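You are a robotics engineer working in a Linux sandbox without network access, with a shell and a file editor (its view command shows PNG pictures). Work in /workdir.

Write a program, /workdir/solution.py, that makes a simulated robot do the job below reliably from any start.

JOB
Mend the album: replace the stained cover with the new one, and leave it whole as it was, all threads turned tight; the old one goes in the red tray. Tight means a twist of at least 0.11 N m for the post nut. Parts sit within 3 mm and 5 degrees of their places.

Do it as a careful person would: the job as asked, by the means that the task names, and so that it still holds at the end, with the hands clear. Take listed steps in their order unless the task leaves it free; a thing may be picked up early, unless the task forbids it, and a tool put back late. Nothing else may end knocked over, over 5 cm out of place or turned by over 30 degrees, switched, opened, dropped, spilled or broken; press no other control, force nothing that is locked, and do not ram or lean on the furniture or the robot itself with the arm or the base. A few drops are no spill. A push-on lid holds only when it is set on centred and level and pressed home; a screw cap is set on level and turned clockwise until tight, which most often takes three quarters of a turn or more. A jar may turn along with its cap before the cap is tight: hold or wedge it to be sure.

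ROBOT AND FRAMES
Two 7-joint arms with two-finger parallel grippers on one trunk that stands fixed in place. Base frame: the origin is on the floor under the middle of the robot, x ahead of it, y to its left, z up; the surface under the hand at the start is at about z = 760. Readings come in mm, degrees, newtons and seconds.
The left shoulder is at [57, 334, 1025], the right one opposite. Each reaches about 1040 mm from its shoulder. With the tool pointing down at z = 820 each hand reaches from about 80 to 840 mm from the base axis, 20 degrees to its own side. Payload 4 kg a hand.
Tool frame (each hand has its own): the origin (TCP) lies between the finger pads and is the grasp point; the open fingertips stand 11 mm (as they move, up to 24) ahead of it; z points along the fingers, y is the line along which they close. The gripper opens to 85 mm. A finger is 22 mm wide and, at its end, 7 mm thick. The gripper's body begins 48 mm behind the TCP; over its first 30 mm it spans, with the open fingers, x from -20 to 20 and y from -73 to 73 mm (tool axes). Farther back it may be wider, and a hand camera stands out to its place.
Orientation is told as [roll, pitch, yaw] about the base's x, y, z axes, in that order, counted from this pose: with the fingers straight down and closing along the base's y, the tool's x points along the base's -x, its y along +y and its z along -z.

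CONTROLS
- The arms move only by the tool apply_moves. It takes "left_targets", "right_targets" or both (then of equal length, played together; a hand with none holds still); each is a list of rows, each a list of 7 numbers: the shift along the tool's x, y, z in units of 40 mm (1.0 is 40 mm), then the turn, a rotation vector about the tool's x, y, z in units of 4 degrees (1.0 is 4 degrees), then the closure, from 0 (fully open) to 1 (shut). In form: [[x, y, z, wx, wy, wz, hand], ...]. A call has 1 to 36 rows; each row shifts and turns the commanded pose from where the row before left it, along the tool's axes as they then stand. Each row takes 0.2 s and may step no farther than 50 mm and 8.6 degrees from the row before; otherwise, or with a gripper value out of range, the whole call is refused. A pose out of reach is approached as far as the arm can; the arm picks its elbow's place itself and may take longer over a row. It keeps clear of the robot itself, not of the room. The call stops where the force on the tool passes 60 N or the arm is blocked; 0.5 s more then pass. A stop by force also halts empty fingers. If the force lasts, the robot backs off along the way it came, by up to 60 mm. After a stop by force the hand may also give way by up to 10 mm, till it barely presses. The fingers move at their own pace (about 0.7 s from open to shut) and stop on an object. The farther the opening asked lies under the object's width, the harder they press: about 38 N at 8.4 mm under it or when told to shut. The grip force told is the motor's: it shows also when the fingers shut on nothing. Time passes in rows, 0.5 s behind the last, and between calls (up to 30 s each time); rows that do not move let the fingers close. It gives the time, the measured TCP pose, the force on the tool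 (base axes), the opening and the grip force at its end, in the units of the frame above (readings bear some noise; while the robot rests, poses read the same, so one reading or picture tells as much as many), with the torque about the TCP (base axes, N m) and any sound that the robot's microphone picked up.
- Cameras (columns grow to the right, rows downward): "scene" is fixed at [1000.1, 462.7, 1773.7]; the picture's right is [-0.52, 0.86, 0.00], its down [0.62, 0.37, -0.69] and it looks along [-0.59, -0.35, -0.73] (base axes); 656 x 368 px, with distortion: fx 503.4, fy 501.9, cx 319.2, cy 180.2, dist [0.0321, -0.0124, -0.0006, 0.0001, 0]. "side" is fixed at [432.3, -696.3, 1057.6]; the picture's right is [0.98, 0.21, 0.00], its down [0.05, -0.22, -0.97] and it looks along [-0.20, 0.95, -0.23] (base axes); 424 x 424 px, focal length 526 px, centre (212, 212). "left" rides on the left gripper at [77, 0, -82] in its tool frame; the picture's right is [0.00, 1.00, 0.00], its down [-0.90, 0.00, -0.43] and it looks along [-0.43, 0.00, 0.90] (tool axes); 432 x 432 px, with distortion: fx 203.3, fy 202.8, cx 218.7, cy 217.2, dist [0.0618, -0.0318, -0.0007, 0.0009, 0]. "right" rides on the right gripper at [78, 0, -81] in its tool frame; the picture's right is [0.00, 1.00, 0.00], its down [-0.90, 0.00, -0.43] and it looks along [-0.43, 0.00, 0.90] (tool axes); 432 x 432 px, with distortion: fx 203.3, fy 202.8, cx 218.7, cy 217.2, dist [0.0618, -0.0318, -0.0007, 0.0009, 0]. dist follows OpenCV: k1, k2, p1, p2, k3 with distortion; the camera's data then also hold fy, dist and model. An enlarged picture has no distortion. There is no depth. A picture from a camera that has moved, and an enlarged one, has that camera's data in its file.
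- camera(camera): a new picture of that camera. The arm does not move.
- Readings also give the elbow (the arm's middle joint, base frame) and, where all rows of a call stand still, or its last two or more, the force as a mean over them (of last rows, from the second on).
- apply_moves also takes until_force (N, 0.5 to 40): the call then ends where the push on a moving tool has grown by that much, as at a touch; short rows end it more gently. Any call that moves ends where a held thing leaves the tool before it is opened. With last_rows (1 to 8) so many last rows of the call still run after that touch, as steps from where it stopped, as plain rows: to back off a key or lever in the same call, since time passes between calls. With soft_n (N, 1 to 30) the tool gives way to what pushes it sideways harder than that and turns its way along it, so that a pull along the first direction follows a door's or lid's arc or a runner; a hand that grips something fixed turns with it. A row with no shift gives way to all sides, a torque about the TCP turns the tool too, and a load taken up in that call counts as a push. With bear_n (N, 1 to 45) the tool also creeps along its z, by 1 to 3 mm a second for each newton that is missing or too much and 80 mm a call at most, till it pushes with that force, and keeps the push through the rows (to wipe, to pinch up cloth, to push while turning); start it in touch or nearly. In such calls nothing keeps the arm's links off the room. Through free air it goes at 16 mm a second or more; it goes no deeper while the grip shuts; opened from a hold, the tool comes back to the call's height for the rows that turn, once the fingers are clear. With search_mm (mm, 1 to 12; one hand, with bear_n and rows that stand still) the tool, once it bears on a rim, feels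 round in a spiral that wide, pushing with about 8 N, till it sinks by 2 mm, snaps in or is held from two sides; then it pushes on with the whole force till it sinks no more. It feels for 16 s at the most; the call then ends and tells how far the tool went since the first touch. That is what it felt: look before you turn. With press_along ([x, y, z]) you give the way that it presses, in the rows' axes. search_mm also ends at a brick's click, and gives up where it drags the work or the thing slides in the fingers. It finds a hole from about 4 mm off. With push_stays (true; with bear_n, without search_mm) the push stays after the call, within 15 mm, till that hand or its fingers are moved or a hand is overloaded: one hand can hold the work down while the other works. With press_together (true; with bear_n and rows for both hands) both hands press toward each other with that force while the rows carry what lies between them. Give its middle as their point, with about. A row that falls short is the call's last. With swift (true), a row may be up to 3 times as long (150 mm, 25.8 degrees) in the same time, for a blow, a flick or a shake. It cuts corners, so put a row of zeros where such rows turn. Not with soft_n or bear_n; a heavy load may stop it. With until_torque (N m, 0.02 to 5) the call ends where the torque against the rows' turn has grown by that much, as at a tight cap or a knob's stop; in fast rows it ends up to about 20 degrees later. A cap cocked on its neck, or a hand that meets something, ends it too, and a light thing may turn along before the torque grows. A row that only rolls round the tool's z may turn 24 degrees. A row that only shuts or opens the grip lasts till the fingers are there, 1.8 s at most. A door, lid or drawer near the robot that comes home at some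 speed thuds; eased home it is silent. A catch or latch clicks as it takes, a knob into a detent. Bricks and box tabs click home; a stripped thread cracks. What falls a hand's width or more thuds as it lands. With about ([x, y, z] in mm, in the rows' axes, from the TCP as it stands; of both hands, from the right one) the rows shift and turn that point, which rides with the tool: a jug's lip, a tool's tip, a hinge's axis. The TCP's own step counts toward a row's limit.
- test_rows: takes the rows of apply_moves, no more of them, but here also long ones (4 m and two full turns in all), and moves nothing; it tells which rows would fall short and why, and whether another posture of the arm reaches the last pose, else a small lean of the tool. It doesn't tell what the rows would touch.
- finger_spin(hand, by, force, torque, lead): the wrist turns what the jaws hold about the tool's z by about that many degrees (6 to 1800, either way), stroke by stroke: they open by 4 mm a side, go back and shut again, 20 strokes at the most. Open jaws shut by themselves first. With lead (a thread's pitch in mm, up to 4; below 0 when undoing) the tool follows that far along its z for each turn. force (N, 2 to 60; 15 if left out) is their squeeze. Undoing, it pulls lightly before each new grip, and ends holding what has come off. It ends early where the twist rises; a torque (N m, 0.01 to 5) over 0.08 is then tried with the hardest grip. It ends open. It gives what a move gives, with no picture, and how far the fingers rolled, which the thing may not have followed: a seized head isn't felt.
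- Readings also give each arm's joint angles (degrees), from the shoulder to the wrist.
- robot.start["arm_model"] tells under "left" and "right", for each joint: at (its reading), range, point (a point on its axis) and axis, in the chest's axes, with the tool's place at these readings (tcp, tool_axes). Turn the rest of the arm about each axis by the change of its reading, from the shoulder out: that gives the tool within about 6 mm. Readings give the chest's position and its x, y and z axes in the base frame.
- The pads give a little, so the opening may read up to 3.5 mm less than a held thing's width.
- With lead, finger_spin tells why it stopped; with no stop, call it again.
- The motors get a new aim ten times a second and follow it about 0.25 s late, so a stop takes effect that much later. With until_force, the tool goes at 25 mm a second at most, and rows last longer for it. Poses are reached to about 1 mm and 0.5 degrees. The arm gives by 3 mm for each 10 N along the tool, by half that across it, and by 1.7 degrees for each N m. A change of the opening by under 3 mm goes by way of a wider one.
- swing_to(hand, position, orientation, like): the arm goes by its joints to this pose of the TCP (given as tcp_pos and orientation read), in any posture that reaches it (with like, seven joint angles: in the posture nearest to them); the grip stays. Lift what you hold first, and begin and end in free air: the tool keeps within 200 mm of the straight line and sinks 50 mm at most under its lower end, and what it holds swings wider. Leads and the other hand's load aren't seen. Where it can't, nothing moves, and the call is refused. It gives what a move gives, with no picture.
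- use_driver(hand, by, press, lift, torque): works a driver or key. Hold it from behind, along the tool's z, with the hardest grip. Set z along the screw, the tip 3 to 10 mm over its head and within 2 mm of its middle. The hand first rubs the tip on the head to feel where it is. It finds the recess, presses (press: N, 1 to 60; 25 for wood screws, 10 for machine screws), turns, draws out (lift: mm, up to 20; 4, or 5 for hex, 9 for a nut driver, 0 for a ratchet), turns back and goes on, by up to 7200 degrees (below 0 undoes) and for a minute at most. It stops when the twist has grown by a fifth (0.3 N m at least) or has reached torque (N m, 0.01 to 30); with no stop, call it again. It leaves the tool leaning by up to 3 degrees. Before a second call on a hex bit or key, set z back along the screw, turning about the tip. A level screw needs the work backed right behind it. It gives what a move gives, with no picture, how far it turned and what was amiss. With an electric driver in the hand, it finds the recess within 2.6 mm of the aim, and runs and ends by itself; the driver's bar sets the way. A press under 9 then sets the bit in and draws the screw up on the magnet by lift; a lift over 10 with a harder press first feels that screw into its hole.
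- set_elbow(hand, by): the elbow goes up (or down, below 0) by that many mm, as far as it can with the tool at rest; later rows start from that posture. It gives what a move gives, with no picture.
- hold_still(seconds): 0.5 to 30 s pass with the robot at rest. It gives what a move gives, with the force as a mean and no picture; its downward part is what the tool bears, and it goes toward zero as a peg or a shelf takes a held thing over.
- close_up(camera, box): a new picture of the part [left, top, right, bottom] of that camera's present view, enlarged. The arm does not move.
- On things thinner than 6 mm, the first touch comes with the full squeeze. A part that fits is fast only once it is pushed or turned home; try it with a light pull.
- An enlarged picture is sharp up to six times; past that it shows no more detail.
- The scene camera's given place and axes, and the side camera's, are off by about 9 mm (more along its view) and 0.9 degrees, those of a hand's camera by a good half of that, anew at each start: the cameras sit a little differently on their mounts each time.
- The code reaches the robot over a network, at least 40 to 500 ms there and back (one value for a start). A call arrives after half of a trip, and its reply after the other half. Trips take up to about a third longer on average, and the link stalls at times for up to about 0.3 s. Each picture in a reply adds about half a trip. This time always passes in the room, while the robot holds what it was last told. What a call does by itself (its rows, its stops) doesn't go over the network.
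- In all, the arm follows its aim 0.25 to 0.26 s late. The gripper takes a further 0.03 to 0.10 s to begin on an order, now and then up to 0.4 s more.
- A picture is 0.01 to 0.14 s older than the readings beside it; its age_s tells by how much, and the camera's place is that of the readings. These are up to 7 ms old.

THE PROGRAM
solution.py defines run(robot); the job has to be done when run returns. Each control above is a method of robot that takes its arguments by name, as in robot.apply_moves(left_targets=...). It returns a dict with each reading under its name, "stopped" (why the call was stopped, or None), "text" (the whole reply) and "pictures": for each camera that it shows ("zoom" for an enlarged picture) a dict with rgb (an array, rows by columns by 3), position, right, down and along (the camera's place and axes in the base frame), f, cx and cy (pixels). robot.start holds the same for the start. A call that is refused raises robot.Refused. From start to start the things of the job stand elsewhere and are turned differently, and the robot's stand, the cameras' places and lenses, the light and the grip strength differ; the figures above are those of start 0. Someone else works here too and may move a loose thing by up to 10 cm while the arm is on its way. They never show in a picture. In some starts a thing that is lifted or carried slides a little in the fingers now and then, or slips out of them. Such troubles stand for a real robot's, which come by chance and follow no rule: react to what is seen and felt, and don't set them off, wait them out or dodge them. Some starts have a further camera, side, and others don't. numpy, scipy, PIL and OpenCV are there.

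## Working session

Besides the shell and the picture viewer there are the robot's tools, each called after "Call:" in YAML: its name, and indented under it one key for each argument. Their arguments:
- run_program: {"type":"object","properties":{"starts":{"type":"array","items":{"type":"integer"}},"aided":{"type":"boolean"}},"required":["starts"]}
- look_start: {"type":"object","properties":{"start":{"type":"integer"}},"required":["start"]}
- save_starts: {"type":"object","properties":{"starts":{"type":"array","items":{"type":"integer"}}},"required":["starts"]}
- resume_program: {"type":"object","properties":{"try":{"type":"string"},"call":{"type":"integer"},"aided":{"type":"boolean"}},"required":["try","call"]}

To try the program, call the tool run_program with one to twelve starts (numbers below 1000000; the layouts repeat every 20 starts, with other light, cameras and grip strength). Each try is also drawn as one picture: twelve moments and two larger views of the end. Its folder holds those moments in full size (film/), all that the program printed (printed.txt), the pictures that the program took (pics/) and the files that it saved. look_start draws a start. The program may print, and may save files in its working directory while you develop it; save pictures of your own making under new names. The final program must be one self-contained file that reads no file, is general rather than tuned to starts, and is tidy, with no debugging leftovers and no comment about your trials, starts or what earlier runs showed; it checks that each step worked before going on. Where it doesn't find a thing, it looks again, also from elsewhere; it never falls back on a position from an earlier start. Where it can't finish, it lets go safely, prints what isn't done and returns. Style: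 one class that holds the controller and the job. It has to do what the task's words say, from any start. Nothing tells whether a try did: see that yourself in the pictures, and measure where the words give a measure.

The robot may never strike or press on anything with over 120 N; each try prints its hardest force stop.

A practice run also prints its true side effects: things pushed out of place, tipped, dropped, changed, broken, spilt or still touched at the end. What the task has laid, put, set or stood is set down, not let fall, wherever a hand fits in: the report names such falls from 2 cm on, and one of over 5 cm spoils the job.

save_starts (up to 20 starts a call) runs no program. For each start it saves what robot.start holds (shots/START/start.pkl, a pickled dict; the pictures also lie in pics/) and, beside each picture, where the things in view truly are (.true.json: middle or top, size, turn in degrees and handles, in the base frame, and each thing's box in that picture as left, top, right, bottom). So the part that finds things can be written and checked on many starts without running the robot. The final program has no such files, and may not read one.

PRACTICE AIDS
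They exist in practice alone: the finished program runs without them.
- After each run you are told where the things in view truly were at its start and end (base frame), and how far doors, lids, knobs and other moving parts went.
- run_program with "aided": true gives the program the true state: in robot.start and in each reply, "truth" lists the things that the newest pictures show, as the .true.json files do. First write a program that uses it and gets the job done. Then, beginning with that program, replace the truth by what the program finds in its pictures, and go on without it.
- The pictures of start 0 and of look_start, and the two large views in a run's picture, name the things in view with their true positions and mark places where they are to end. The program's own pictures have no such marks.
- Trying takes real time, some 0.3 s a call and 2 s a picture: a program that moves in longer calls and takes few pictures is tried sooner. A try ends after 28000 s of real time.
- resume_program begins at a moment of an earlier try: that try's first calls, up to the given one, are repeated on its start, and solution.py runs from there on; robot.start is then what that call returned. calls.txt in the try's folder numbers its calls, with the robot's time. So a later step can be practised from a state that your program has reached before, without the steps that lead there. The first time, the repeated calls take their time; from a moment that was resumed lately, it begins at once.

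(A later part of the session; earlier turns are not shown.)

```bash
cd /workdir && cat vis.py
```

```text
"""Mend a post-bound album: swap its stained cover for the new one.

The left hand does the work and finds everything with its own camera. A pose is a 4 x 4 frame,
a place is [x, y, z, roll, pitch, yaw], all in mm and degrees. A part's frame has its origin on
the part's underside, midway between the post holes, x along the spine and z up. The hand's
frame is the tool's, turned so that z points up the wrist and x away from the camera.
"""
import contextlib
import itertools
from types import SimpleNamespace

import cv2
import numpy as np
from scipy.optimize import least_squares
from scipy.spatial.transform import Rotation

X, Y, Z, ROLL, PITCH, YAW = range(6)
# Edges are those of a block, under an overhang, of a hole, of a round side, printed, or of a red area.
STEP, UNDER, RIM, FLANK, LINE, HUE = range(6)

FLIP = np.diag([-1.0, 1.0, -1.0])   # between the tool's axes and the hand's
TIP = 24.0                          # the fingertips below the TCP
POST_X = 42.0                       # the posts, from the middle of the spine
PAGES_TOP, BAR_TOP, STRIP_TOP, THREAD_TOP, POST_TOP = 22.0, 33.0, 39.0, 45.0, 48.0
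TRAY_FLOOR = 4.0


def frame(x=0.0, y=0.0, z=0.0, roll=0.0, pitch=0.0, yaw=0.0):
    pose = np.eye(4)
    pose[:3, :3] = Rotation.from_euler("xyz", [roll, pitch, yaw], degrees=True).as_matrix()
    pose[:3, 3] = x, y, z
    return pose


def place_of(pose, yaw_near=0.0):
    """The place of a pose, its yaw within half a turn of the given one."""
    pitch = np.degrees(np.arcsin(np.clip(-pose[2, 0], -1, 1)))
    roll, yaw = np.degrees(np.arctan2([pose[2, 1], pose[1, 0]], [pose[2, 2], pose[0, 0]]))
    return np.array([*pose[:3, 3], roll, pitch, yaw_near + wrap(yaw - yaw_near)])


def to_base(pose, points):
    return np.asarray(points, float) @ pose[:3, :3].T + pose[:3, 3]


def to_local(pose, points):
    return (np.asarray(points, float) - pose[:3, 3]) @ pose[:3, :3]


def moved(pose, x=0.0, y=0.0, z=0.0):
    """A pose shifted along the base's axes."""
    return frame(x, y, z) @ pose


def facing(pose, yaw):
    """The level pose at the same point with this yaw."""
    return frame(*pose[:3, 3], yaw=yaw)


def heading(pose):
    return place_of(pose)[YAW]


def lean(pose):
    return np.degrees(np.arccos(np.clip(pose[2, 2], -1, 1)))


def wrap(angle, period=360.0):
    return (angle + period / 2) % period - period / 2


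def apart(a, b):
    """The distance of two poses, seen from above."""
    return np.linalg.norm(a[:2, 3] - b[:2, 3])


def ramp(value, low, high):
    return np.clip((value - low) / (high - low), 0, 1)


def grid(*axes):
    return np.array(list(itertools.product(*axes)), float)


def path(corners, z, kind=STEP):
    """Edge samples as rows of point, tangent, the side (up or down) of their face, and kind."""
    samples = []
    for a, b in zip(corners, corners[1:]):
        length = np.hypot(*np.subtract(b, a))
        tangent = np.subtract(b, a) / length
        samples += [[*(a + tangent * s), z, *tangent, 0, 1, kind]
                    for s in np.linspace(2.5, length - 2.5, max(5, int(length / 4)))]
    return np.array(samples)


def rectangle(x0, x1, y0, y1, z, kind=STEP):
    return path([(x0, y0), (x1, y0), (x1, y1), (x0, y1), (x0, y0)], z, kind)


def ring(x, radius, z, count=16, side=1, kind=RIM):
    turns = np.arange(count) * 2 * np.pi / count
    return np.array([[x + radius * c, radius * s, z, -s, c, 0, side, kind]
                     for c, s in zip(np.cos(turns), np.sin(turns))])


def flanks(x, radius, z0, z1):
    """The two outlines of an upright cylinder; in place of a side they carry their radius."""
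    return np.array([[x, 0, z, 0, 0, 1, r, FLANK] for z in np.linspace(z0, z1, 8) for r in (-radius, radius)])


def post(x, foot):
    """A post that shows from the height foot upward."""
    return np.vstack([flanks(x, 3, foot + 2, POST_TOP - 2.5), ring(x, 3, POST_TOP - 2), ring(x, 2, POST_TOP)])


def holes(radius, z):
    return np.vstack([ring(-POST_X, radius, z), ring(POST_X, radius, z)])


def postures(*turns):
    return [frame()] + [frame(0, 0, 0, *turn) for turn in turns]


# A part is known by its edges, and by patches (colour, weight, x0, x1, y0, y1) at the height face
# whose weighted mean colours sum to more than likeness. It may have come to rest in any of its
# postures. Its boxes are what the hand must miss. Each axis may be off from the last sight of it by
# its doubt, or in the fingers by its play. The fingers close on its width with the TCP hold above
# its underside, at one of the offsets along x and one of the turns.
ALONG_SPINE = (0, 15, -15, 30, -30, 45, -45)
COVER_EDGES = np.vstack([rectangle(-64.4, 64.4, -87.3, -23.2, 3, LINE),
                         path([(-75, -12), (-75, -97.6), (75, -97.6), (75, -12)], 2.7),
                         path([(75, -12), (75, 12), (-75, 12), (-75, -12)], 10.4)])
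COVER_PATCHES = [("blue", 0.6, -72, 72, -96, -14), ("blue", -0.6, -84, 84, -107, 14),
                 ("red", 0.15, -73, 73, -11, 11), ("blue", -0.3, -73, 73, -10, 12)]
COVER = dict(boxes=[(-75, 75, -98, 12, 0, 3), (-75, 75, -12, 12, 0, 11)], face=5, period=360,
             postures=postures((14, 0), (-14, 0), (0, 12), (0, -12)),
             doubt=(6, 6, 1, 0, 0, 4), play=(3, 1, 2, 2, 3, 1.5),
             width=24.8, hold=28.5, offsets=ALONG_SPINE, turns=(0,))
NUT = SimpleNamespace(
    edges=np.vstack([ring(0, 10.73, 12.9, 48, 1, STEP), ring(0, 10.73, 2.9, 48, -1, STEP), flanks(0, 10.8, 4, 12),
                     ring(0, 3.35, 13, 36), ring(0, 3.35, 0, 36, -1), ring(0, 8.25, 0, 12, -1, UNDER)]),
    patches=[("brass", 0.5, -8, 8, -8, 8), ("brass", -0.5, -20, 20, -20, 20), ("wood", 0.8, -8, 8, -8, 8),
             ("wood", -0.8, -20, 20, -20, 20), ("busy", 1.2, -12, 12, -12, 12), ("busy", -1.2, -20, 20, -20, 20)],
    likeness=0.15, postures=postures((180, 0), *[(0, 90, yaw) for yaw in range(0, 360, 30)]),
    boxes=[(-11, 11, -11, 11, 0, 13)], face=10, period=0,
    doubt=(3, 3, 0, 0, 0, 0), play=(2, 0.7, 0, 0, 0, 0),
    width=21.2, hold=28.0, offsets=(0, 6, -6), turns=range(0, 360, 15))
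PARTS = {
    "new cover": SimpleNamespace(
        edges=np.vstack([COVER_EDGES, holes(4.15, 11)]),
        patches=COVER_PATCHES + [("blue", 0.4, -45, 15, -80, -35)], likeness=0.45, **COVER),
    "stained cover": SimpleNamespace(
        edges=COVER_EDGES,
        patches=COVER_PATCHES + [("light", 0.2, -45, 15, -80, -35), ("blue", -0.7, -45, 15, -80, -35),
                                 ("blue", 0.3, 48, 72, -94, -16), ("blue", 0.2, -72, -60, -94, -16)],
        likeness=0.38, **COVER),
    "album": SimpleNamespace(
        edges=np.vstack([rectangle(-71, 71, -94, 10.2, PAGES_TOP),
                         post(-POST_X, PAGES_TOP), post(POST_X, PAGES_TOP)]),
        patches=[("light", 2.0, -71, 71, -94, 10), ("light", -2.0, -84, 84, -107, 23),
                 ("brass", 0.5, -48, -36, -6, 6), ("brass", 0.5, 36, 48, -6, 6)], likeness=0.3,
        boxes=[(-75, 75, -98, 12, 0, PAGES_TOP)] + [(x - 3, x + 3, -3, 3, 0, POST_TOP) for x in (-POST_X, POST_X)],
        face=PAGES_TOP, period=360, postures=postures(), doubt=(7, 7, 0, 0, 0, 4)),
    "strip": SimpleNamespace(
        edges=np.vstack([rectangle(-62, 62, -9, 9, 5.2), holes(3.44, 5)]),
        patches=[("wood", 1.6, -61, 61, -8, 8), ("wood", -1.6, -72, 72, -18, 18)], likeness=0.25,
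        boxes=[(-62, 62, -9, 9, 0, 6)], face=6, period=180,
        postures=postures((0, 14), (0, -14), (30, 0), (-30, 0)),
        doubt=(4, 4, 1, 0, 0, 3), play=(3, 1, 2, 0, 3, 1.5),
        width=18.0, hold=25.2, offsets=ALONG_SPINE, turns=(0,)),
    "near nut": NUT,
    "far nut": NUT,
    "tray": SimpleNamespace(
        edges=np.vstack([path([(-84, -75), (84, -75)], 20, HUE), path([(95, -64), (95, 64)], 20, HUE),
                         path([(84, 75), (-84, 75)], 20, HUE), path([(-95, 64), (-95, -64)], 20, HUE)]),
        patches=[("red", 2.6, -96, 96, -76, 76), ("red", -1.1, -76, 76, -56, 56),
                 ("red", -1.0, -120, 120, -100, 100)], likeness=0.45,
        boxes=[(-95, 95, -75, 75, 0, TRAY_FLOOR), (-95, 95, -75, -71, 0, 22), (-95, 95, 71, 75, 0, 22),
               (-95, -91, -75, 75, 0, 22), (91, 95, -75, 75, 0, 22)],
        face=18, period=180, postures=postures(), doubt=(7, 7, 0, 0, 0, 3)),
    "cover rest": SimpleNamespace(
        boxes=[(-54, -44, -88, 2, 0, 12), (44, 54, -88, 2, 0, 12), (-54, 54, -49, -37, 0, 12)]),
}
# Standing on its long edge, the strip shows another face; ON_EDGE is its own frame in this model.
STRIP_ON_EDGE = SimpleNamespace(
    edges=rectangle(-62, 62, -3, 3, 17.5),
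    patches=[("wood", 1, -61, 61, -2, 2), ("wood", -1, -61, 61, 5, 12), ("wood", -1, -61, 61, -12, -5)], likeness=0.3,
    boxes=[(-62, 62, -3, 3, 0, 18)], face=18, period=180, postures=postures((0, 10), (0, -10)),
    doubt=(3, 1, 2, 0, 0, 2))
ON_EDGE = frame(0, 3, 9, roll=90)
# Of a cover that is propped up steeply, only the bar and the foot of the board lie near the table.
COVER_FOOT = SimpleNamespace(
    patches=[("blue", 0.8, -72, 72, -30, -12), ("blue", -0.6, -75, 75, -6, 12), ("red", 0.4, -73, 73, -8, 8),
             ("red", -0.4, -73, 73, 16, 30), ("blue", -0.2, -90, -80, -25, 0), ("blue", -0.2, 80, 90, -25, 0)],
    likeness=0.4, face=18, period=360)


def corners_of(part):
    return np.vstack([grid(box[0:2], box[2:4], box[4:6]) for box in part.boxes])


def middle_of(part):
    corners = corners_of(part)
    return (corners.min(0) + corners.max(0)) / 2


def fill(boxes, spacing):
    """Points that fill boxes."""
    return np.vstack([grid(*[np.linspace(low, high, 2 + int((high - low) / spacing))
                             for low, high in zip(box[::2], box[1::2])]) for box in boxes])


def camera_of(picture):
    camera = frame(*picture["position"])
    camera[:3, :3] = Rotation.from_matrix(np.transpose([picture[k] for k in ("right", "down", "along")])).as_matrix()
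    return camera


def make_view(picture, mount, hand, opening, load):
    """A picture with its camera, the hand, and the load as its pose in the hand and its part."""
    return SimpleNamespace(rgb=picture["rgb"].astype(np.float32) / 255, camera=camera_of(picture) @ mount,
                           focal=picture["f"], centre=np.array([picture["cx"], picture["cy"]]) - 0.5,
                           hand=hand, opening=opening, load=load, filtered={})


def corrected(view, error):
    """The same view with its camera moved by an error of its mount."""
    return SimpleNamespace(**{**vars(view), "camera": view.camera @ error})


def project(view, points):
    local = to_local(view.camera, points)
    return view.focal * local[..., :2] / np.maximum(local[..., 2:], 1) + view.centre


def in_sight(view, points):
    """Which points lie in the picture and are hidden neither by the gripper nor by its load."""
    pixels = project(view, points)
    seen = ((pixels > 2) & (pixels < np.array(view.rgb.shape[1::-1]) - 3)).all(-1)
    eye = to_local(view.hand, view.camera[:3, 3])
    ray = to_local(view.hand, points) - eye
    for x, lowest, gap in ((-12, -TIP, view.opening / 2), (12, -TIP, view.opening / 2),
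                           (-20, 12, view.opening / 2), (-20, 42, 0)):
        reach = (x - eye[X]) / np.maximum(ray[..., X], 1e-6)
        hit = eye + ray * reach[..., None]
        seen &= ~((reach < 1) & (hit[..., Z] > lowest - 1) & (abs(hit[..., Y]) > gap - 1.5))
    if view.load is not None:
        in_hand, part = view.load
        eye, ray = to_local(in_hand, eye), ray @ in_hand[:3, :3]
        hit = eye + ray * ((part.face - eye[Z]) / np.minimum(ray[..., Z], -1e-6))[..., None]
        x0, x1, y0, y1 = np.add(part.boxes[0][:4], [-6, 6, -4, 4])
        seen &= ~((x0 < hit[..., X]) & (hit[..., X] < x1) & (y0 < hit[..., Y]) & (hit[..., Y] < y1))
    return seen


def colours_at(view, points):
    """How much (0 to 1) of each colour the picture shows at a sheet of points; nil where not seen."""
    rgb = cv2.remap(cv2.GaussianBlur(view.rgb, (0, 0), 0.7), project(view, points).astype(np.float32),
                    None, cv2.INTER_LINEAR)
    r, g, b = np.moveaxis(rgb, -1, 0)
    dark, bright = np.percentile(view.rgb[::4, ::4, 1], [35, 99])
    dark = min(dark, 0.45 * bright)
    light = ramp((g - dark) / (bright - dark), 0.22, 0.42)
    red, warmth = ramp((r - g) / (r + g + 0.08), 0.15, 0.21), (r - b) / (r + b + 0.08)
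    seen = in_sight(view, points)
    table_warmth = np.median(warmth[seen & (light == 0)]) if np.any(seen & (light == 0)) else 0
    colours = {"blue": ramp(-warmth, 0.06, 0.14), "red": red, "light": light,
               "brass": ramp((g - b) / (g + b + 0.2), 0.18, 0.3), "wood": light * ramp(warmth, 0.04, 0.1) * (1 - red),
               "busy": ramp(np.linalg.norm(np.gradient(rgb, axis=(0, 1)), axis=(0, 3)), 0.03, 0.1),
               "seen": 1.0, "bare": (abs(warmth - table_warmth) < 0.1) & (light < 0.8)}
    return {name: (share * seen).astype(np.float32) for name, share in colours.items()}


def sheet(x0, x1, y0, y1, z, grain):
    x, y = np.mgrid[x0:x1 + grain:grain, y0:y1 + grain:grain]
    return np.stack([x, y, np.full(x.shape, z)], -1)


def likeness(view, part, pose):
    return sum(weight * colours_at(view, to_base(pose, sheet(*area, part.face, 2.0)))[colour].mean()
               for colour, weight, *area in part.patches)


def colour_scores(views, part, points, grain):
    """For a part's face at each of a sheet of points: the best likeness of the colours, and its yaw."""
    shown = [colours_at(view, points) for view in views]
    colours = {name: sum(each[name] for each in shown) for name in shown[0]}
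    half = int(1.35 * np.abs([patch[2:] for patch in part.patches]).max() / grain)
    offsets = sheet(-half, half, -half, half, 0, 1) * grain
    yaws, scores = np.arange(-part.period / 2, part.period / 2 + 1, 5.0), []
    for yaw in yaws:
        u, v, _ = np.moveaxis(to_local(frame(yaw=yaw), offsets), -1, 0)
        kernels = {}
        for colour, weight, x0, x1, y0, y1 in part.patches:
            inside = ((x0 <= u) & (u <= x1) & (y0 <= v) & (v <= y1)).astype(np.float32)
            kernels[colour] = kernels.get(colour, 0) + inside * (weight / inside.sum())
        scores.append(sum(cv2.filter2D(colours[colour] / np.maximum(colours["seen"], 1), -1, kernel,
                                       borderType=cv2.BORDER_CONSTANT) for colour, kernel in kernels.items()))
    return np.max(scores, axis=0), yaws[np.argmax(scores, axis=0)]


def rough_poses(views, part, centre, reach, heights):
    """Level poses, within reach of a centre, where the colours are like the part's; the likeliest first."""
    size = np.abs([patch[2:] for patch in part.patches]).max()
    grain, span = (1.5 if part is NUT else 3.0), reach + 1.35 * size
    x, y = centre[:2]
    points = np.array([sheet(x - span, x + span, y - span, y + span, z + part.face, grain) for z in heights])
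    scores, yaws = np.stack([colour_scores(views, part, layer, grain) for layer in points], axis=1)
    scores[np.linalg.norm(points[..., :2] - (x, y), axis=-1) > reach] = -1
    found = []
    while scores.max() > part.likeness and len(found) < 6:
        top = np.unravel_index(scores.argmax(), scores.shape)
        found.append(frame(*points[top] - (0, 0, part.face), yaw=yaws[top]))
        scores[np.linalg.norm(points[..., :2] - points[top][:2], axis=-1) < 0.7 * size] = -1
    return found


def facing_edges(view, edges, pose):
    """The edge samples that face the camera, with the flanks moved out to the outline."""
    side, kind = edges[:, 6], edges[:, 7]
    to_eye = to_local(pose, view.camera[:3, 3]) - edges[:, :3]
    to_eye /= np.linalg.norm(to_eye, axis=1, keepdims=True)
    sideways = np.cross(edges[:, 3:6], to_eye)
    aslant = np.linalg.norm(sideways, axis=1) + 1e-9
    shifted = edges.copy()
    shifted[:, :3] += sideways * ((kind == FLANK) * side / aslant)[:, None]
    wall_shows = (sideways[:, Z] < -0.15) & ((kind == STEP) | (kind == UNDER) & (to_eye[:, Z] < 0.5))
    return shifted[np.where(kind == FLANK, aslant > 0.25, (side * to_eye[:, Z] > 0.15) | wall_shows)]


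def visible_edges(view, edges, pose):
    """The model's edges that this view shows: points in the part, normals in the picture, kinds."""
    edges = facing_edges(view, edges, pose)
    edges = edges[in_sight(view, to_base(pose, edges[:, :3]))]
    along = (project(view, to_base(pose, edges[:, :3] + 0.1 * edges[:, 3:6]))
             - project(view, to_base(pose, edges[:, :3])))
    return edges[:, :3], along[:, ::-1] * [1, -1] / (np.linalg.norm(along, axis=1, keepdims=True) + 1e-9), edges[:, 7]


def edge_image(view, kind, blur):
    """For each pixel, the quadratic form that tells an edge's strength from its normal."""
    if (kind, blur) not in view.filtered:
        red, green = view.rgb[..., [0, 0]], view.rgb[..., [1, 1]]
        image = (red - green) / (red + green + 0.08) if kind == HUE else view.rgb
        gy, gx = np.gradient(cv2.GaussianBlur(image, (0, 0), blur) * blur, axis=(0, 1))
        if kind == LINE:
            (rxy, rxx), ryy = np.gradient(gx[..., 0] * blur), np.gradient(gy[..., 0] * blur, axis=0)
            view.filtered[kind, blur] = -2 * np.dstack([rxx, 2 * rxy, ryy])
        else:
            view.filtered[kind, blur] = np.dstack([(gx * gx).sum(2), 2 * (gx * gy).sum(2), (gy * gy).sum(2)])
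    return view.filtered[kind, blur]


def edge_strength(view, pixels, normals, kinds, blur):
    """How clearly (0 to 1) an edge with each sample's normal runs through each of its pixels."""
    kinds = np.where(kinds < LINE, STEP, kinds)
    form = np.c_[normals[:, 0] ** 2, normals.prod(1), normals[:, 1] ** 2][:, None]
    strength = np.zeros(pixels.shape[:2])
    for kind in np.unique(kinds):
        rows = kinds == kind
        values = cv2.remap(edge_image(view, kind, blur), pixels[rows].astype(np.float32), None, cv2.INTER_CUBIC)
        strength[rows] = np.maximum((values * form[rows]).sum(2), 0) ** (1 if kind == LINE else 0.5)
    return strength / (strength + 0.04)


def search(views, edges, pose, spreads):
    """The pose with the clearest edges, by ever narrower random samples about the best so far."""
    random = np.random.default_rng(0)
    best = random.normal(0, spreads, (40, 6))
    best -= best.mean(0)
    for _ in range(12):
        changes = random.multivariate_normal(best.mean(0), 1.2 * np.cov(best.T), 400)
        turns = Rotation.from_euler("xyz", changes[:, 3:], degrees=True).as_matrix()
        score = -0.002 * np.sum((changes / np.maximum(spreads, 1e-3)) ** 2, axis=1)
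        for view in views:
            points, normals, kind = visible_edges(view, edges, pose @ frame(*best.mean(0)))
            if len(points):
                pixels = project(view, to_base(pose, (turns @ points.T).transpose(2, 0, 1) + changes[:, :3]))
                blur = float(np.clip(round(np.median(pixels.std(1)) / 3), 1, 4))
                score += edge_strength(view, pixels, normals, kind, blur).mean(0) / len(views)
        best = changes[np.argsort(score)[-30:]]
    return pose @ frame(*best[-1])


def match(view, edges, pose, window):
    """For each visible edge sample, the strongest edge within window pixels across it."""
    points, normals, kind = visible_edges(view, edges, pose)
    if not len(points):
        return points, normals, normals, kind
    pixels = project(view, to_base(pose, points))
    offsets = np.arange(-window, window + 0.25, 0.5)
    strength = edge_strength(view, pixels[:, None] + offsets[:, None] * normals[:, None], normals, kind, 1.0)
    peak = (strength * (1 - 0.15 * (offsets / window) ** 2)).argmax(1)
    inner = np.clip(peak, 1, len(offsets) - 2)
    a, b, c = [strength[np.arange(len(inner)), inner + k] for k in (-1, 0, 1)]
    shift = offsets[inner] + np.clip(0.25 * (a - c) / np.minimum(a - 2 * b + c, -1e-6), -0.5, 0.5)
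    return points, normals, pixels + shift[:, None] * normals, b * ((peak == inner) & (b > 0.15))


def solve(views, matches, pose, spreads, camera_spreads):
    """Least squares for the pose and for an error that all the views' cameras share."""
    spreads = np.r_[spreads, camera_spreads].astype(float)
    free = np.flatnonzero(spreads)

    def unpack(values):
        change = np.zeros(12)
        change[free] = values
        return pose @ frame(*change[:6]), frame(*change[6:])

    def misses(values):
        tried, error = unpack(values)
        found = [0.3 * values / spreads[free]]
        for view, (points, normals, pixels, weight) in zip(views, matches):
            miss = project(corrected(view, error), to_base(tried, points)) - pixels
            found.append(np.sum(miss * normals, axis=1) * weight)
        return np.concatenate(found)

    start = np.zeros(len(free))
    if any(camera_spreads):
        start = least_squares(misses, start).x
    return unpack(least_squares(misses, start, loss="cauchy", f_scale=0.4, max_nfev=30).x)


def agreement(view, edges, pose):
    """The share of the visible edges that the picture bears out; nil when few are visible."""
    points, _, pixels, weight = match(view, edges, pose, 3.0)
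    if len(points) <= 0.3 * len(facing_edges(view, edges, pose)):
        return 0.0
    miss = np.linalg.norm(project(view, to_base(pose, points)) - pixels, axis=1)
    scale = view.focal / np.linalg.norm(pose[:3, 3] - view.camera[:3, 3])
    return float(np.mean((weight > 0.15) & (miss < max(1.0, 0.3 * scale))))


def fit(views, edges, pose, spreads):
    """The pose that fits the views, and how well in the best two. Spreads tell how far each axis may be off."""
    found, slack = [], np.multiply((0.5, 0.5, 0, 0, 0, 0), len(views) > 2)
    for start in (pose, search(views, edges, pose, spreads)):
        seen = views
        for window in (4.0, 3.0, 2.0):
            start, error = solve(seen, [match(view, edges, start, window) for view in seen], start, spreads, slack)
            seen = [corrected(view, error) for view in seen]
        found.append((start, np.mean(sorted(agreement(view, edges, start) for view in seen)[-2:])))
    return max(found, key=lambda result: result[1])


def fit_postures(views, part, spot, table):
    """The best fit of a part near a level pose, whichever way it has come to rest there."""
    middle, found = frame(*middle_of(part)), []
    spreads = np.add(part.doubt, (1, 1, 4, 7, 7, 0) if len(part.postures) > 1 else 0)
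    for posture in part.postures:
        start = spot @ middle @ posture @ np.linalg.inv(middle)
        pose, agreed = fit(views, part.edges, start, spreads)
        astray = lean(np.linalg.inv(start) @ pose) > 30 or to_base(pose, part.edges[:, :3])[:, Z].min() < table - 2
        found.append((pose, 0 if astray else agreed - (0.04 if found else 0)))
        pose, agreed = max(found, key=lambda result: result[1])
        if len(found) > 1 and agreed > 0.85:
            break
    if lean(pose) < 8 and np.ptp(to_base(pose, corners_of(part) * (1, 1, 0))[:, Z]) < 4.5:
        level, level_agreed = fit(views, part.edges, facing(pose, heading(pose)), part.doubt)
        if level_agreed > agreed - 0.05:
            return level, level_agreed
    return pose, agreed


def fit_propped(views, part, spot):
    """The best fit of a cover whose bar stands on the table near a level pose."""
    return max((fit(views, part.edges, spot @ frame(0, -5, 8, roll=roll), (4, 4, 3, 7, 3, 4))
                for roll in (-30, -42, -54)), key=lambda result: result[1])
```

```bash
cd /workdir && sed -n 1,440p job.py
```

```text
TABLE_GUESS = 760.0
SHOULDER, REACH = np.array([57.0, 334.0]), 700.0
OUTLOOKS = [(450, 50), (420, 230), (420, -130), (560, 100), (330, 20)]
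STROKE_CW, STROKE_CCW = -20.0, 268.0   # the yaws between which the wrist turns a nut
STROKE_RISE = 0.8                      # how far such a stroke moves the nut along its post
TIGHT = 0.14                           # N m, with a margin over the twist that the job asks for
TOPPLED = 30.0                         # the lean from which a nut has to be righted
PROPPED = 22.0                         # the lean from which a part is too steep to drag by friction
NUT_MIDDLE = np.array([0.0, 0.0, 8.0])
BEHIND_BAR = np.array([0.0, -26.0, 3.0])
LEVEL = np.array([1, 1, 1, 0, 0, 1])   # takes the lean out of a place
# Where each hand waits (x, y, yaw), and the joint angles that put its elbow outward there.
STANCES = {"left": ((450, 150, 0), [-10, 25, -50, 80, 20, 85, 135]),
           "right": ((340, -520, -90), [-60, 5, -30, 95, 3, 80, 120])}
WRIST_BEND, WRIST_ROLL = 5, 6          # among the joint angles
TRIES = 10
COVERS = ("stained cover", "new cover")
SEATS = {"album": frame(), "stained cover": frame(z=PAGES_TOP), "new cover": frame(z=PAGES_TOP),
         "strip": frame(z=BAR_TOP), "near nut": frame(-POST_X, 0, STRIP_TOP), "far nut": frame(POST_X, 0, STRIP_TOP)}
IN_TRAY = frame(0, 35, TRAY_FLOOR)
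GRIPPER_BODY = fill([(-20, 20, -55, 55, 35, 80), (-37, 54, -37, 37, 83, 97), (-92, -62, -22, 22, 80, 98),
                     (-45, 45, -45, 45, 140, 150)], 20)
LINE_OF_SIGHT = np.linspace((-14, 0, -8), (-38, 0, 28), 7)   # from what lies between the fingers toward the camera


def hand_points(opening):
    """Points, in the hand's frame, that fill the two fingers, the gripper's body and the line of sight."""
    fingers = [[x, side * (opening / 2 + share * (7 if height < 7 else 10.5 + 0.43 * height)), height - TIP]
               for x, side, share, height in grid(np.linspace(-11, 11, 5), (-1, 1), np.linspace(0, 1, 5),
                                                  (0, 7, 14, 21, 28, 35, 45))]
    return np.vstack([fingers, GRIPPER_BODY, LINE_OF_SIGHT])


def kept_above(hand, floor):
    """A pose of the hand, raised if need be so that the fingertips' corners stay above a height."""
    return moved(hand, z=max(0, floor - to_base(hand, grid((-11, 11), (0,), (-TIP,)))[:, Z].min()))


def sideways_yaws(point):
    """Yaws at which the arm can lean the hand either way over a point."""
    outward = np.degrees(np.arctan2(*(point[:2] - SHOULDER)[::-1]))
    return [outward + side + turn for turn in (0, 20, -20) for side in (90, 270)]


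def toppled(name, pose):
    return PARTS[name] is NUT and lean(pose) > TOPPLED


def grasps(name, pose):
    """Poses of the hand in which it can hold a part, the better ones first."""
    part = PARTS[name]
    if not toppled(name, pose):
        return [pose @ frame(yaw=turn) @ frame(offset, 0, part.hold) for offset in part.offsets for turn in part.turns]
    middle, floor = to_base(pose, NUT_MIDDLE), to_base(pose, NUT.edges[:, :3])[:, Z].min()
    if lean(pose) < 180 - TOPPLED:
        ways = [(0, np.degrees(np.arctan2(-pose[Y, Z], -pose[X, Z])), offset) for offset in part.offsets]
    else:
        ways = [(-40, yaw, 5) for yaw in sideways_yaws(middle)] + [(0, *way) for way in grid(part.turns, part.offsets)]
    return [kept_above(frame(*middle, pitch=pitch, yaw=yaw) @ frame(offset, 0, TIP - 4), floor + 1.2)
            for pitch, yaw, offset in ways]


class AlbumMender:
    """The controller and the job. A step that goes wrong raises RuntimeError and is tried afresh."""

    def __init__(self, robot):
        self.robot = robot
        self.table = TABLE_GUESS
        self.poses = {}              # where each part was last known to be
        self.unsure = set()          # the parts that may lie otherwise by now
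        self.fallen = set()          # the parts that have slipped out of the fingers
        self.top = "stained cover"   # the layer by which the album is recognised
        self.load = None             # the part in the fingers, ...
        self.in_hand = None          # ... its pose there ...
        self.home = None             # ... and where it can be set down
        self.closure = 0.0
        self.read(robot.start)
        self.mount = np.eye(4)       # how the camera truly sits, against what it reports
        self.lens = make_view(robot.start["pictures"]["left"], self.mount, self.hand, 0, None)
        self.eye = np.linalg.inv(self.hand) @ self.lens.camera

    # ----- moving -----

    def read(self, reply):
        self.reply = reply
        self.hand = frame(*reply["left_tcp_pos"], *reply["left_orientation"])
        self.aim = place_of(self.hand, 170 - reply["left_joint angles"][WRIST_ROLL])
        if self.load:
            self.poses[self.load] = self.hand @ self.in_hand

    def rows_to(self, place, step=30.0):
        """Rows from the aim to a place, which becomes the aim."""
        change = place - self.aim
        count = int(np.ceil(max(np.linalg.norm(change[:3]) / step, abs(change[3:]).sum() / 8.2, 1e-9)))
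        rows = []
        for _ in range(count):
            move = np.linalg.inv(frame(*self.aim)) @ frame(*(self.aim + change / count))
            self.aim = self.aim + change / count
            turn = Rotation.from_matrix(move[:3, :3]).as_rotvec(degrees=True)
            rows.append([*(FLIP @ move[:3, 3] / 40), *(FLIP @ turn / 4), self.closure])
        return rows

    def rows_by(self, shift, step=30.0):
        return self.rows_to(self.aim + [*shift, 0, 0, 0], step)

    def rows_up(self, by, step=30.0):
        return self.rows_by((0, 0, by), step)

    def rows_easing(self):
        """Rows that take back what the arm has given under its push."""
        return self.rows_up(np.clip(0.35 * self.reply["left_contact_force"][Z], 0, 4))

    def rows_opening(self, opening):
        """A row that moves the fingers to an opening; 0 is the full grip."""
        self.closure = float(np.clip(0.99 - opening / 88.5, 0, 1)) if opening else 1.0
        return self.pause(1)

    def rows_twisting(self, yaw, rate=24.0):
        """Rows that roll the hand about its own axis to a yaw, by rate degrees each."""
        turn, self.aim[YAW] = yaw - self.aim[YAW], yaw
        count = int(abs(turn) / rate) + 1
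        return [[0, 0, 0, 0, 0, -turn / count / 4, self.closure]] * count

    def pause(self, count):
        return [[0, 0, 0, 0, 0, 0, self.closure]] * count

    def play(self, rows, **options):
        """Play rows; tell whether they ended at a touch or twist that the options were set for."""
        for first in range(0, len(rows), 36):
            self.read(self.robot.apply_moves(left_targets=np.array(rows[first:first + 36]).tolist(), **options))
            stopped = self.reply["stopped"]
            if self.load and ("left the tool" in str(stopped)
                              or self.reply["left_opening"] < PARTS[self.load].width - 6):
                name, self.load = self.load, None
                self.unsure.add(name)
                self.fallen.add(name)
                raise RuntimeError(f"the {name} slipped out of the fingers")
            if stopped and ("until_force" in options or "until_torque" in options):
                return True
            if stopped:
                raise RuntimeError(stopped)
        return False

    def swing(self, hand):
        """Bring an arm into its stance, the hand high over the table."""
        (x, y, yaw), joints = STANCES[hand]
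        self.read(self.robot.swing_to(hand=hand, position=[x, y, self.table + 320], orientation=[0, 0, yaw],
                                      like=joints))

    def set_opening(self, opening):
        self.play(self.rows_opening(opening))

    def safe_height(self):
        """The TCP's height at which the hand and its load pass over everything."""
        if not self.load:
            tops = [to_base(pose, corners_of(PARTS[name]))[:, Z].max() for name, pose in self.poses.items()]
            return max([self.table + 60, *tops]) + TIP + 16
        return self.table + POST_TOP + 10 - to_base(self.in_hand, corners_of(PARTS[self.load]))[:, Z].min()

    def rise(self, step=15.0):
        self.play(self.rows_up(max(self.safe_height() - self.aim[Z], 0), step) + self.pause(1))

    def fly(self, place):
        """Go to a place with the hand level and high enough; tell whether the arm got there unbent."""
        rise = self.safe_height() - self.aim[Z]
        self.play((self.rows_up(rise, 15) if rise > 1 else []) + self.rows_to(self.aim * LEVEL)
                  + self.rows_to(place * LEVEL) + self.rows_to(place) + self.pause(1))
        return abs(self.aim - place).max() < 12 and self.reply["left_joint angles"][WRIST_BEND] > 0

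    def travel(self, target):
        """Go to a pose, from a fresh stance if the arm is cramped; below the safe height, feel the way."""
        place, safe = place_of(target, 135), self.safe_height()
        above = place.copy()
        above[Z] = max(place[Z], safe)
        if not self.fly(above):
            self.play(self.rows_up(max(self.table + 250 - self.aim[Z], 0)))
            self.swing("left")
            self.fly(above)
        if place[Z] < safe - 1 and self.play(self.rows_to(place, 5) + self.pause(1), until_force=4):
            raise RuntimeError("something is in the hand's way")

    def settle(self, target, tolerance):
        """Correct the hand's pose until the fingertips are within tolerance of their aim."""
        for bound in np.linspace(tolerance, tolerance + 0.4, 10):
            error = place_of(target, self.aim[YAW]) - self.aim
            miss = to_base(target, [0, 0, -TIP]) - to_base(self.hand, [0, 0, -TIP])
            if np.linalg.norm(miss[:2]) < bound and abs(miss[Z]) < 0.8 and abs(error[3:]).max() < 0.4:
                return
            error[3:] *= abs(error[3:]) > 0.25
            self.play(self.rows_to(self.aim + error * (0.7 if np.linalg.norm(miss) < 1.5 else 1)) + self.pause(2))
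        if np.linalg.norm(miss) > 2:
            raise RuntimeError("the hand does not reach its place")

    def feel_down(self, depth, slow, down=(0, 0, -1)):
        """Go straight down, the last part slowly; tell whether that ended at a touch."""
        fast = self.rows_by(np.multiply(down, depth - slow), 5) if depth > slow else []
        return self.play(fast + self.rows_by(np.multiply(down, min(depth, slow)), 2), until_force=2.5)

    def release(self, name):
        """Open the fingers just clear of a part and lift them off it."""
        self.load = None
        self.play(self.rows_easing() + self.rows_opening(PARTS[name].width + 8))
        self.rise()

    # ----- seeing -----

    def look(self, points=None):
        """A view from where the hand is, enlarged to hold the points."""
        size = len(self.lens.rgb)
        side, corner = size, np.zeros(2)
        if points is not None:
            self.lens.camera = self.hand @ self.eye @ self.mount
            pixels = project(self.lens, points).clip(0, size)
            side = int(np.clip(np.ptp(pixels, axis=0).max() + 24, size / 6, size))
            corner = np.clip((pixels.min(0) + pixels.max(0) - side) / 2, 0, size - side)
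        left, top = corner.astype(int).tolist()
        picture = self.robot.close_up(camera="left", box=[left, top, left + side, top + side])["pictures"]["zoom"]
        hand = camera_of(picture) @ np.linalg.inv(self.eye)
        load = (self.in_hand, PARTS[self.load]) if self.load else None
        return make_view(picture, self.mount, hand, self.reply["left_opening"], load)

    def look_at(self, name, pose):
        return self.look(to_base(pose, corners_of(PARTS[name])))

    def stand_over(self, point, yaw, height=0.0, aside=0.0):
        """Bring the camera above a point, the TCP at a height over the table or else at the safe one."""
        z = max(self.table + height, self.safe_height())
        ahead = -self.eye[X, 3] - 0.2 * (z + self.eye[Z, 3] - point[Z])
        offset = to_base(frame(*point, yaw=yaw), [ahead, aside, 0])[:2] - SHOULDER
        offset *= min(1, np.sqrt(REACH ** 2 - (z - self.table) ** 2) / np.linalg.norm(offset))
        self.travel(frame(*(SHOULDER + offset), z, yaw=yaw))

    def views_round(self, point, size, height=0.0):
        """Views from four sides of all that lies within size of a point."""
        views = []
        if not self.load:
            self.set_opening(85)
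        first = 0 if self.aim[YAW] < 135 else 180
        for yaw, aside in ((first, -60), (first, 60), (first + 90, 60), (first + 90, -60)):
            self.stand_over(point, yaw, height, aside)
            views.append(self.look(point + to_base(frame(yaw=yaw), grid((-size, size), (-size, size), (0,)))))
        return views

    def survey(self, x, y):
        """A view of the table from high up."""
        if not self.load:
            self.set_opening(85)
        self.travel(frame(x, y, self.table + 320))
        return self.look()

    def recognise(self, name):
        """Whether a picture from here shows the part about where it should be; if so, note its pose."""
        part = PARTS[name]
        pose, agreed = fit([self.look_at(name, self.poses[name])], part.edges, self.poses[name], part.doubt)
        if agreed > 0.62:
            self.poses[name] = pose
        return agreed > 0.62

    def apart_from_others(self, name, pose):
        """Whether a pose is not that of another part of the same shape."""
        return all(apart(pose, known) > 15 or abs(pose[Z, 3] - known[Z, 3]) > 10
                   for other, known in self.poses.items()
                   if other != name and PARTS[other].boxes == PARTS[name].boxes)

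    def sightings(self, name):
        """Rough poses of a part, from one outlook after another."""
        for x, y in OUTLOOKS:
            poses = rough_poses([self.survey(x, y)], PARTS[name], (x, y), 330, [self.table + 10])
            yield from [pose for pose in poses if np.linalg.norm(pose[:2, 3] - SHOULDER) < REACH + 60
                        and self.apart_from_others(name, pose)][:2]

    def candidates(self, name, guess):
        """Poses that a part may have near a guess, each with how well close views bear it out."""
        part = PARTS[name]
        centre = np.r_[to_base(guess, middle_of(part))[:2], self.table + 10]
        views = self.views_round(centre, 90 + part.boxes[0][1] / 2, 150)
        heights = self.table + np.arange(0, 48 if len(part.postures) > 1 else 1, 6)
        spots = rough_poses(views, part, guess[:3, 3], 110, heights)
        for spot in [spot for spot in spots if self.apart_from_others(name, spot)][:3]:
            closer = self.views_round(to_base(spot, NUT_MIDDLE), 15) if part is NUT else views
            yield fit_postures(closer, part, spot, self.table)
        if name == "strip":
            for spot in rough_poses(views, STRIP_ON_EDGE, guess[:3, 3], 110, heights)[:2]:
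                pose, agreed = fit_postures(views, STRIP_ON_EDGE, spot, self.table)
                yield pose @ ON_EDGE, agreed - 0.1
        if name in COVERS:
            for spot in rough_poses(views, COVER_FOOT, guess[:3, 3], 110, [self.table])[:2]:
                yield fit_propped(views, part, spot)

    def examine(self, name, guess):
        """Whether the part is found near a guess, however it lies; if so, note its pose."""
        part, pose, best = PARTS[name], None, 0.7
        for fitted, agreed in self.candidates(name, guess):
            if agreed > best and self.apart_from_others(name, fitted):
                pose, best = fitted, agreed
            if best > 0.8:
                break
        if pose is None:
            return False
        if part is NUT and lean(pose) < 0.1 and pose[Z, 3] < self.table + 1.2:
            pose[Z, 3] = self.table
        if part.period == 180 and abs(wrap(heading(pose) - heading(self.poses.get(name, frame())))) > 90:
            pose = pose @ frame(yaw=180)
        self.poses[name] = pose
        self.unsure.discard(name)
        return True

    def find(self, name):
        """Look for a part where it should be, then round about there, then all over the table."""
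        part, last = PARTS[name], self.poses.get(name)
        if last is not None and name not in self.unsure:
            middle = to_base(last, middle_of(part))
            if name == "tray":   # from beside it, so that a cover in the hand does not hide it
                self.stand_over(middle, heading(last) + 180, 150, -110)
            else:
                self.stand_over(middle, self.aim[YAW] if part is NUT else heading(last))
            if self.recognise(name):
                return
            print(f"The {name} is not where it was; looking for it.")
        guesses = itertools.chain([] if last is None else [last], self.sightings(name))
        if not any(self.examine(name, guess) for guess in guesses):
            raise LookupError(f"the {name} is nowhere to be seen")

    def on_album(self, name):
        """Whether the part was last seen with the posts through it."""
        holes_at = [[0, 0, 0]] if PARTS[name] is NUT else [[-POST_X, 0, 0], [POST_X, 0, 0]]
        off = to_local(self.poses["album"] @ SEATS[name], to_base(self.poses[name], holes_at)) - holes_at
        return bool(np.all(abs(off - [0, 0, 3]) < [5, 5, 5]) and lean(self.poses[name]) < 12)

    def move_album(self, pose):
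        """Note a new pose of the album, and with it of the strip and nuts that ride on it."""
        album = frame(*pose[:2, 3], self.table, yaw=heading(pose))
        for name in ("strip", "near nut", "far nut"):
            if name not in self.poses:
                self.poses[name] = album @ SEATS[name]
            elif self.on_album(name):
                self.poses[name] = album @ np.linalg.inv(self.poses["album"]) @ self.poses[name]
        self.poses["album"], self.poses[self.top] = album, album @ SEATS[self.top]

    def find_album(self):
        album = self.poses["album"]
        self.find(self.top)
        seen, self.poses["album"] = self.poses[self.top], album
        self.move_album(seen)

    def sight_posts(self, pose, offsets, foot):
        """The exact pose of posts at these offsets from a pose on the table, showing from foot up."""
        edges = np.vstack([post(x, foot) for x in offsets])
        spreads = (1.5, 1.5, 0, 0, 0, 1.5 if len(offsets) > 1 else 0)
        pose, agreed = fit([self.look(to_base(pose, edges[:, :3]))], edges, pose, spreads)
        if agreed < 0.5:
            raise RuntimeError("the posts do not show where they should be")
        return pose

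    def sight_load(self):
        """See how the load lies in the fingers."""
        part = PARTS[self.load]
        view = self.look_at(self.load, self.poses[self.load])
        view.load = None
        for spreads in (part.play, np.add(part.play, (5, 2, 4, 5, 8, 3))):
            pose, agreed = fit([view], part.edges, self.poses[self.load], spreads)
            if agreed > 0.65:
                self.poses[self.load], self.in_hand = pose, np.linalg.inv(view.hand) @ pose
                return
        raise RuntimeError(f"the {self.load} lies askew in the fingers")

    def front_edge(self):
        """How near the robot the table is known to reach."""
        return min(to_base(self.poses[name], corners_of(PARTS[name]))[:, X].min()
                   for name in ("album", "tray", "cover rest") if name in self.poses)

    def free_spots(self, name):
        """Poses on bare table near the album with room for a part and the fingers, the best first."""
        grain, half = 4.0, 18
        points = sheet(self.front_edge(), 760, -400, 560, self.table, grain)
        from_album = abs(to_local(self.poses["album"], points) - middle_of(PARTS["album"]))
        bare = colours_at(self.survey(*OUTLOOKS[0]), points)["bare"] * np.any(from_album[..., :2] > (90, 70), axis=-1)
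        room = cv2.distanceTransform(np.pad(bare, 1).astype(np.uint8), cv2.DIST_L2, 5)[1:-1, 1:-1] * grain
        room[np.linalg.norm(points[..., :2] - SHOULDER, axis=-1) > REACH + 10] = 0
        way = np.linalg.norm(points - self.poses["album"][:3, 3], axis=-1)
        length, width, _ = corners_of(PARTS[name]).max(0)
        yaws, scores = range(-30, 150, 15), []
        for yaw in yaws:
            u, v, _ = np.moveaxis(abs(to_local(frame(yaw=yaw), sheet(-half, half, -half, half, 0, 1) * grain)), -1, 0)
            shape = ((u <= length) & (v <= width) | (u <= 12) & (v <= width + 20)).astype(np.uint8)
            margin = cv2.erode(room, shape, borderType=cv2.BORDER_CONSTANT, borderValue=0)
            scores.append(np.where(margin > 0, np.minimum(margin, 18) - 0.04 * way, -np.inf))
        scores, spots = np.array(scores), []
        while scores.max() > -np.inf and len(spots) < 25:
            turn, *best = np.unravel_index(scores.argmax(), scores.shape)
            spots.append(frame(*points[tuple(best)], yaw=yaws[turn]))
            scores[:, np.linalg.norm(points - spots[-1][:3, 3], axis=-1) < 25] = -np.inf
        if not spots:
            raise RuntimeError(f"there is no free place for the {name}")
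        return spots

    # ----- picking and placing -----

    def clearance(self, points, name):
        """How far (4 at most) points stay to the side of all parts but one; less if they enter the table."""
        gap = min(4.0, 5.5 + 3 * (points[:, Z].min() - self.table))
        for other, pose in self.poses.items():
            x, y, z = to_local(pose, points).T
            for x0, x1, y0, y1, _, top in PARTS[other].boxes if other != name else []:
                gap = np.max([x0 - x, x - x1, y0 - y, y - y1], axis=0)[z < top - 0.5].min(initial=gap)
        return gap

    def roomiest(self, name, hands, opening):
        """The first of these poses of the hand that has the most clearance, and that clearance."""
        points = hand_points(opening)
        return max(((hand, self.clearance(to_base(hand, points), name)) for hand in hands), key=lambda pair: pair[1])

    def best_grasp(self, name, pose):
        return self.roomiest(name, grasps(name, pose), PARTS[name].width + 8)

    def approach(self, name, hand, gap=4.0):
        """Lower the fingers to a gap on each side of a part, after a last look; tell whether they got there."""
        grasp, height = np.linalg.inv(self.poses[name]) @ hand, hand[Z, 3]
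        self.set_opening(PARTS[name].width + 2 * gap)
        self.travel(hand @ frame(z=18))
        if not toppled(name, self.poses[name]) and not self.recognise(name):
            raise RuntimeError(f"the {name} is no longer under the hand")
        hand = self.poses[name] @ grasp
        hand[Z, 3] = min(hand[Z, 3], height)   # too deep ends at a touch, too shallow loses the part
        self.settle(hand @ frame(z=15), 0.8)
        self.feel_down(to_local(hand, self.aim[:3])[Z], 8, -hand[:3, Z])
        return to_local(hand, self.aim[:3])[Z] < 2.5

    def grip(self, name):
        """Shut the fingers on a part, which squares it up between them."""
        self.set_opening(0)
        if abs(self.reply["left_opening"] - PARTS[name].width) > 2.5:
            raise RuntimeError(f"the fingers have not caught the {name}")
        self.home, self.in_hand = self.poses[name].copy(), np.linalg.inv(self.hand) @ self.poses[name]
        if not toppled(name, self.home):
            self.in_hand = frame(self.in_hand[X, 3], 0, self.in_hand[Z, 3])

    def lift(self, name):
```

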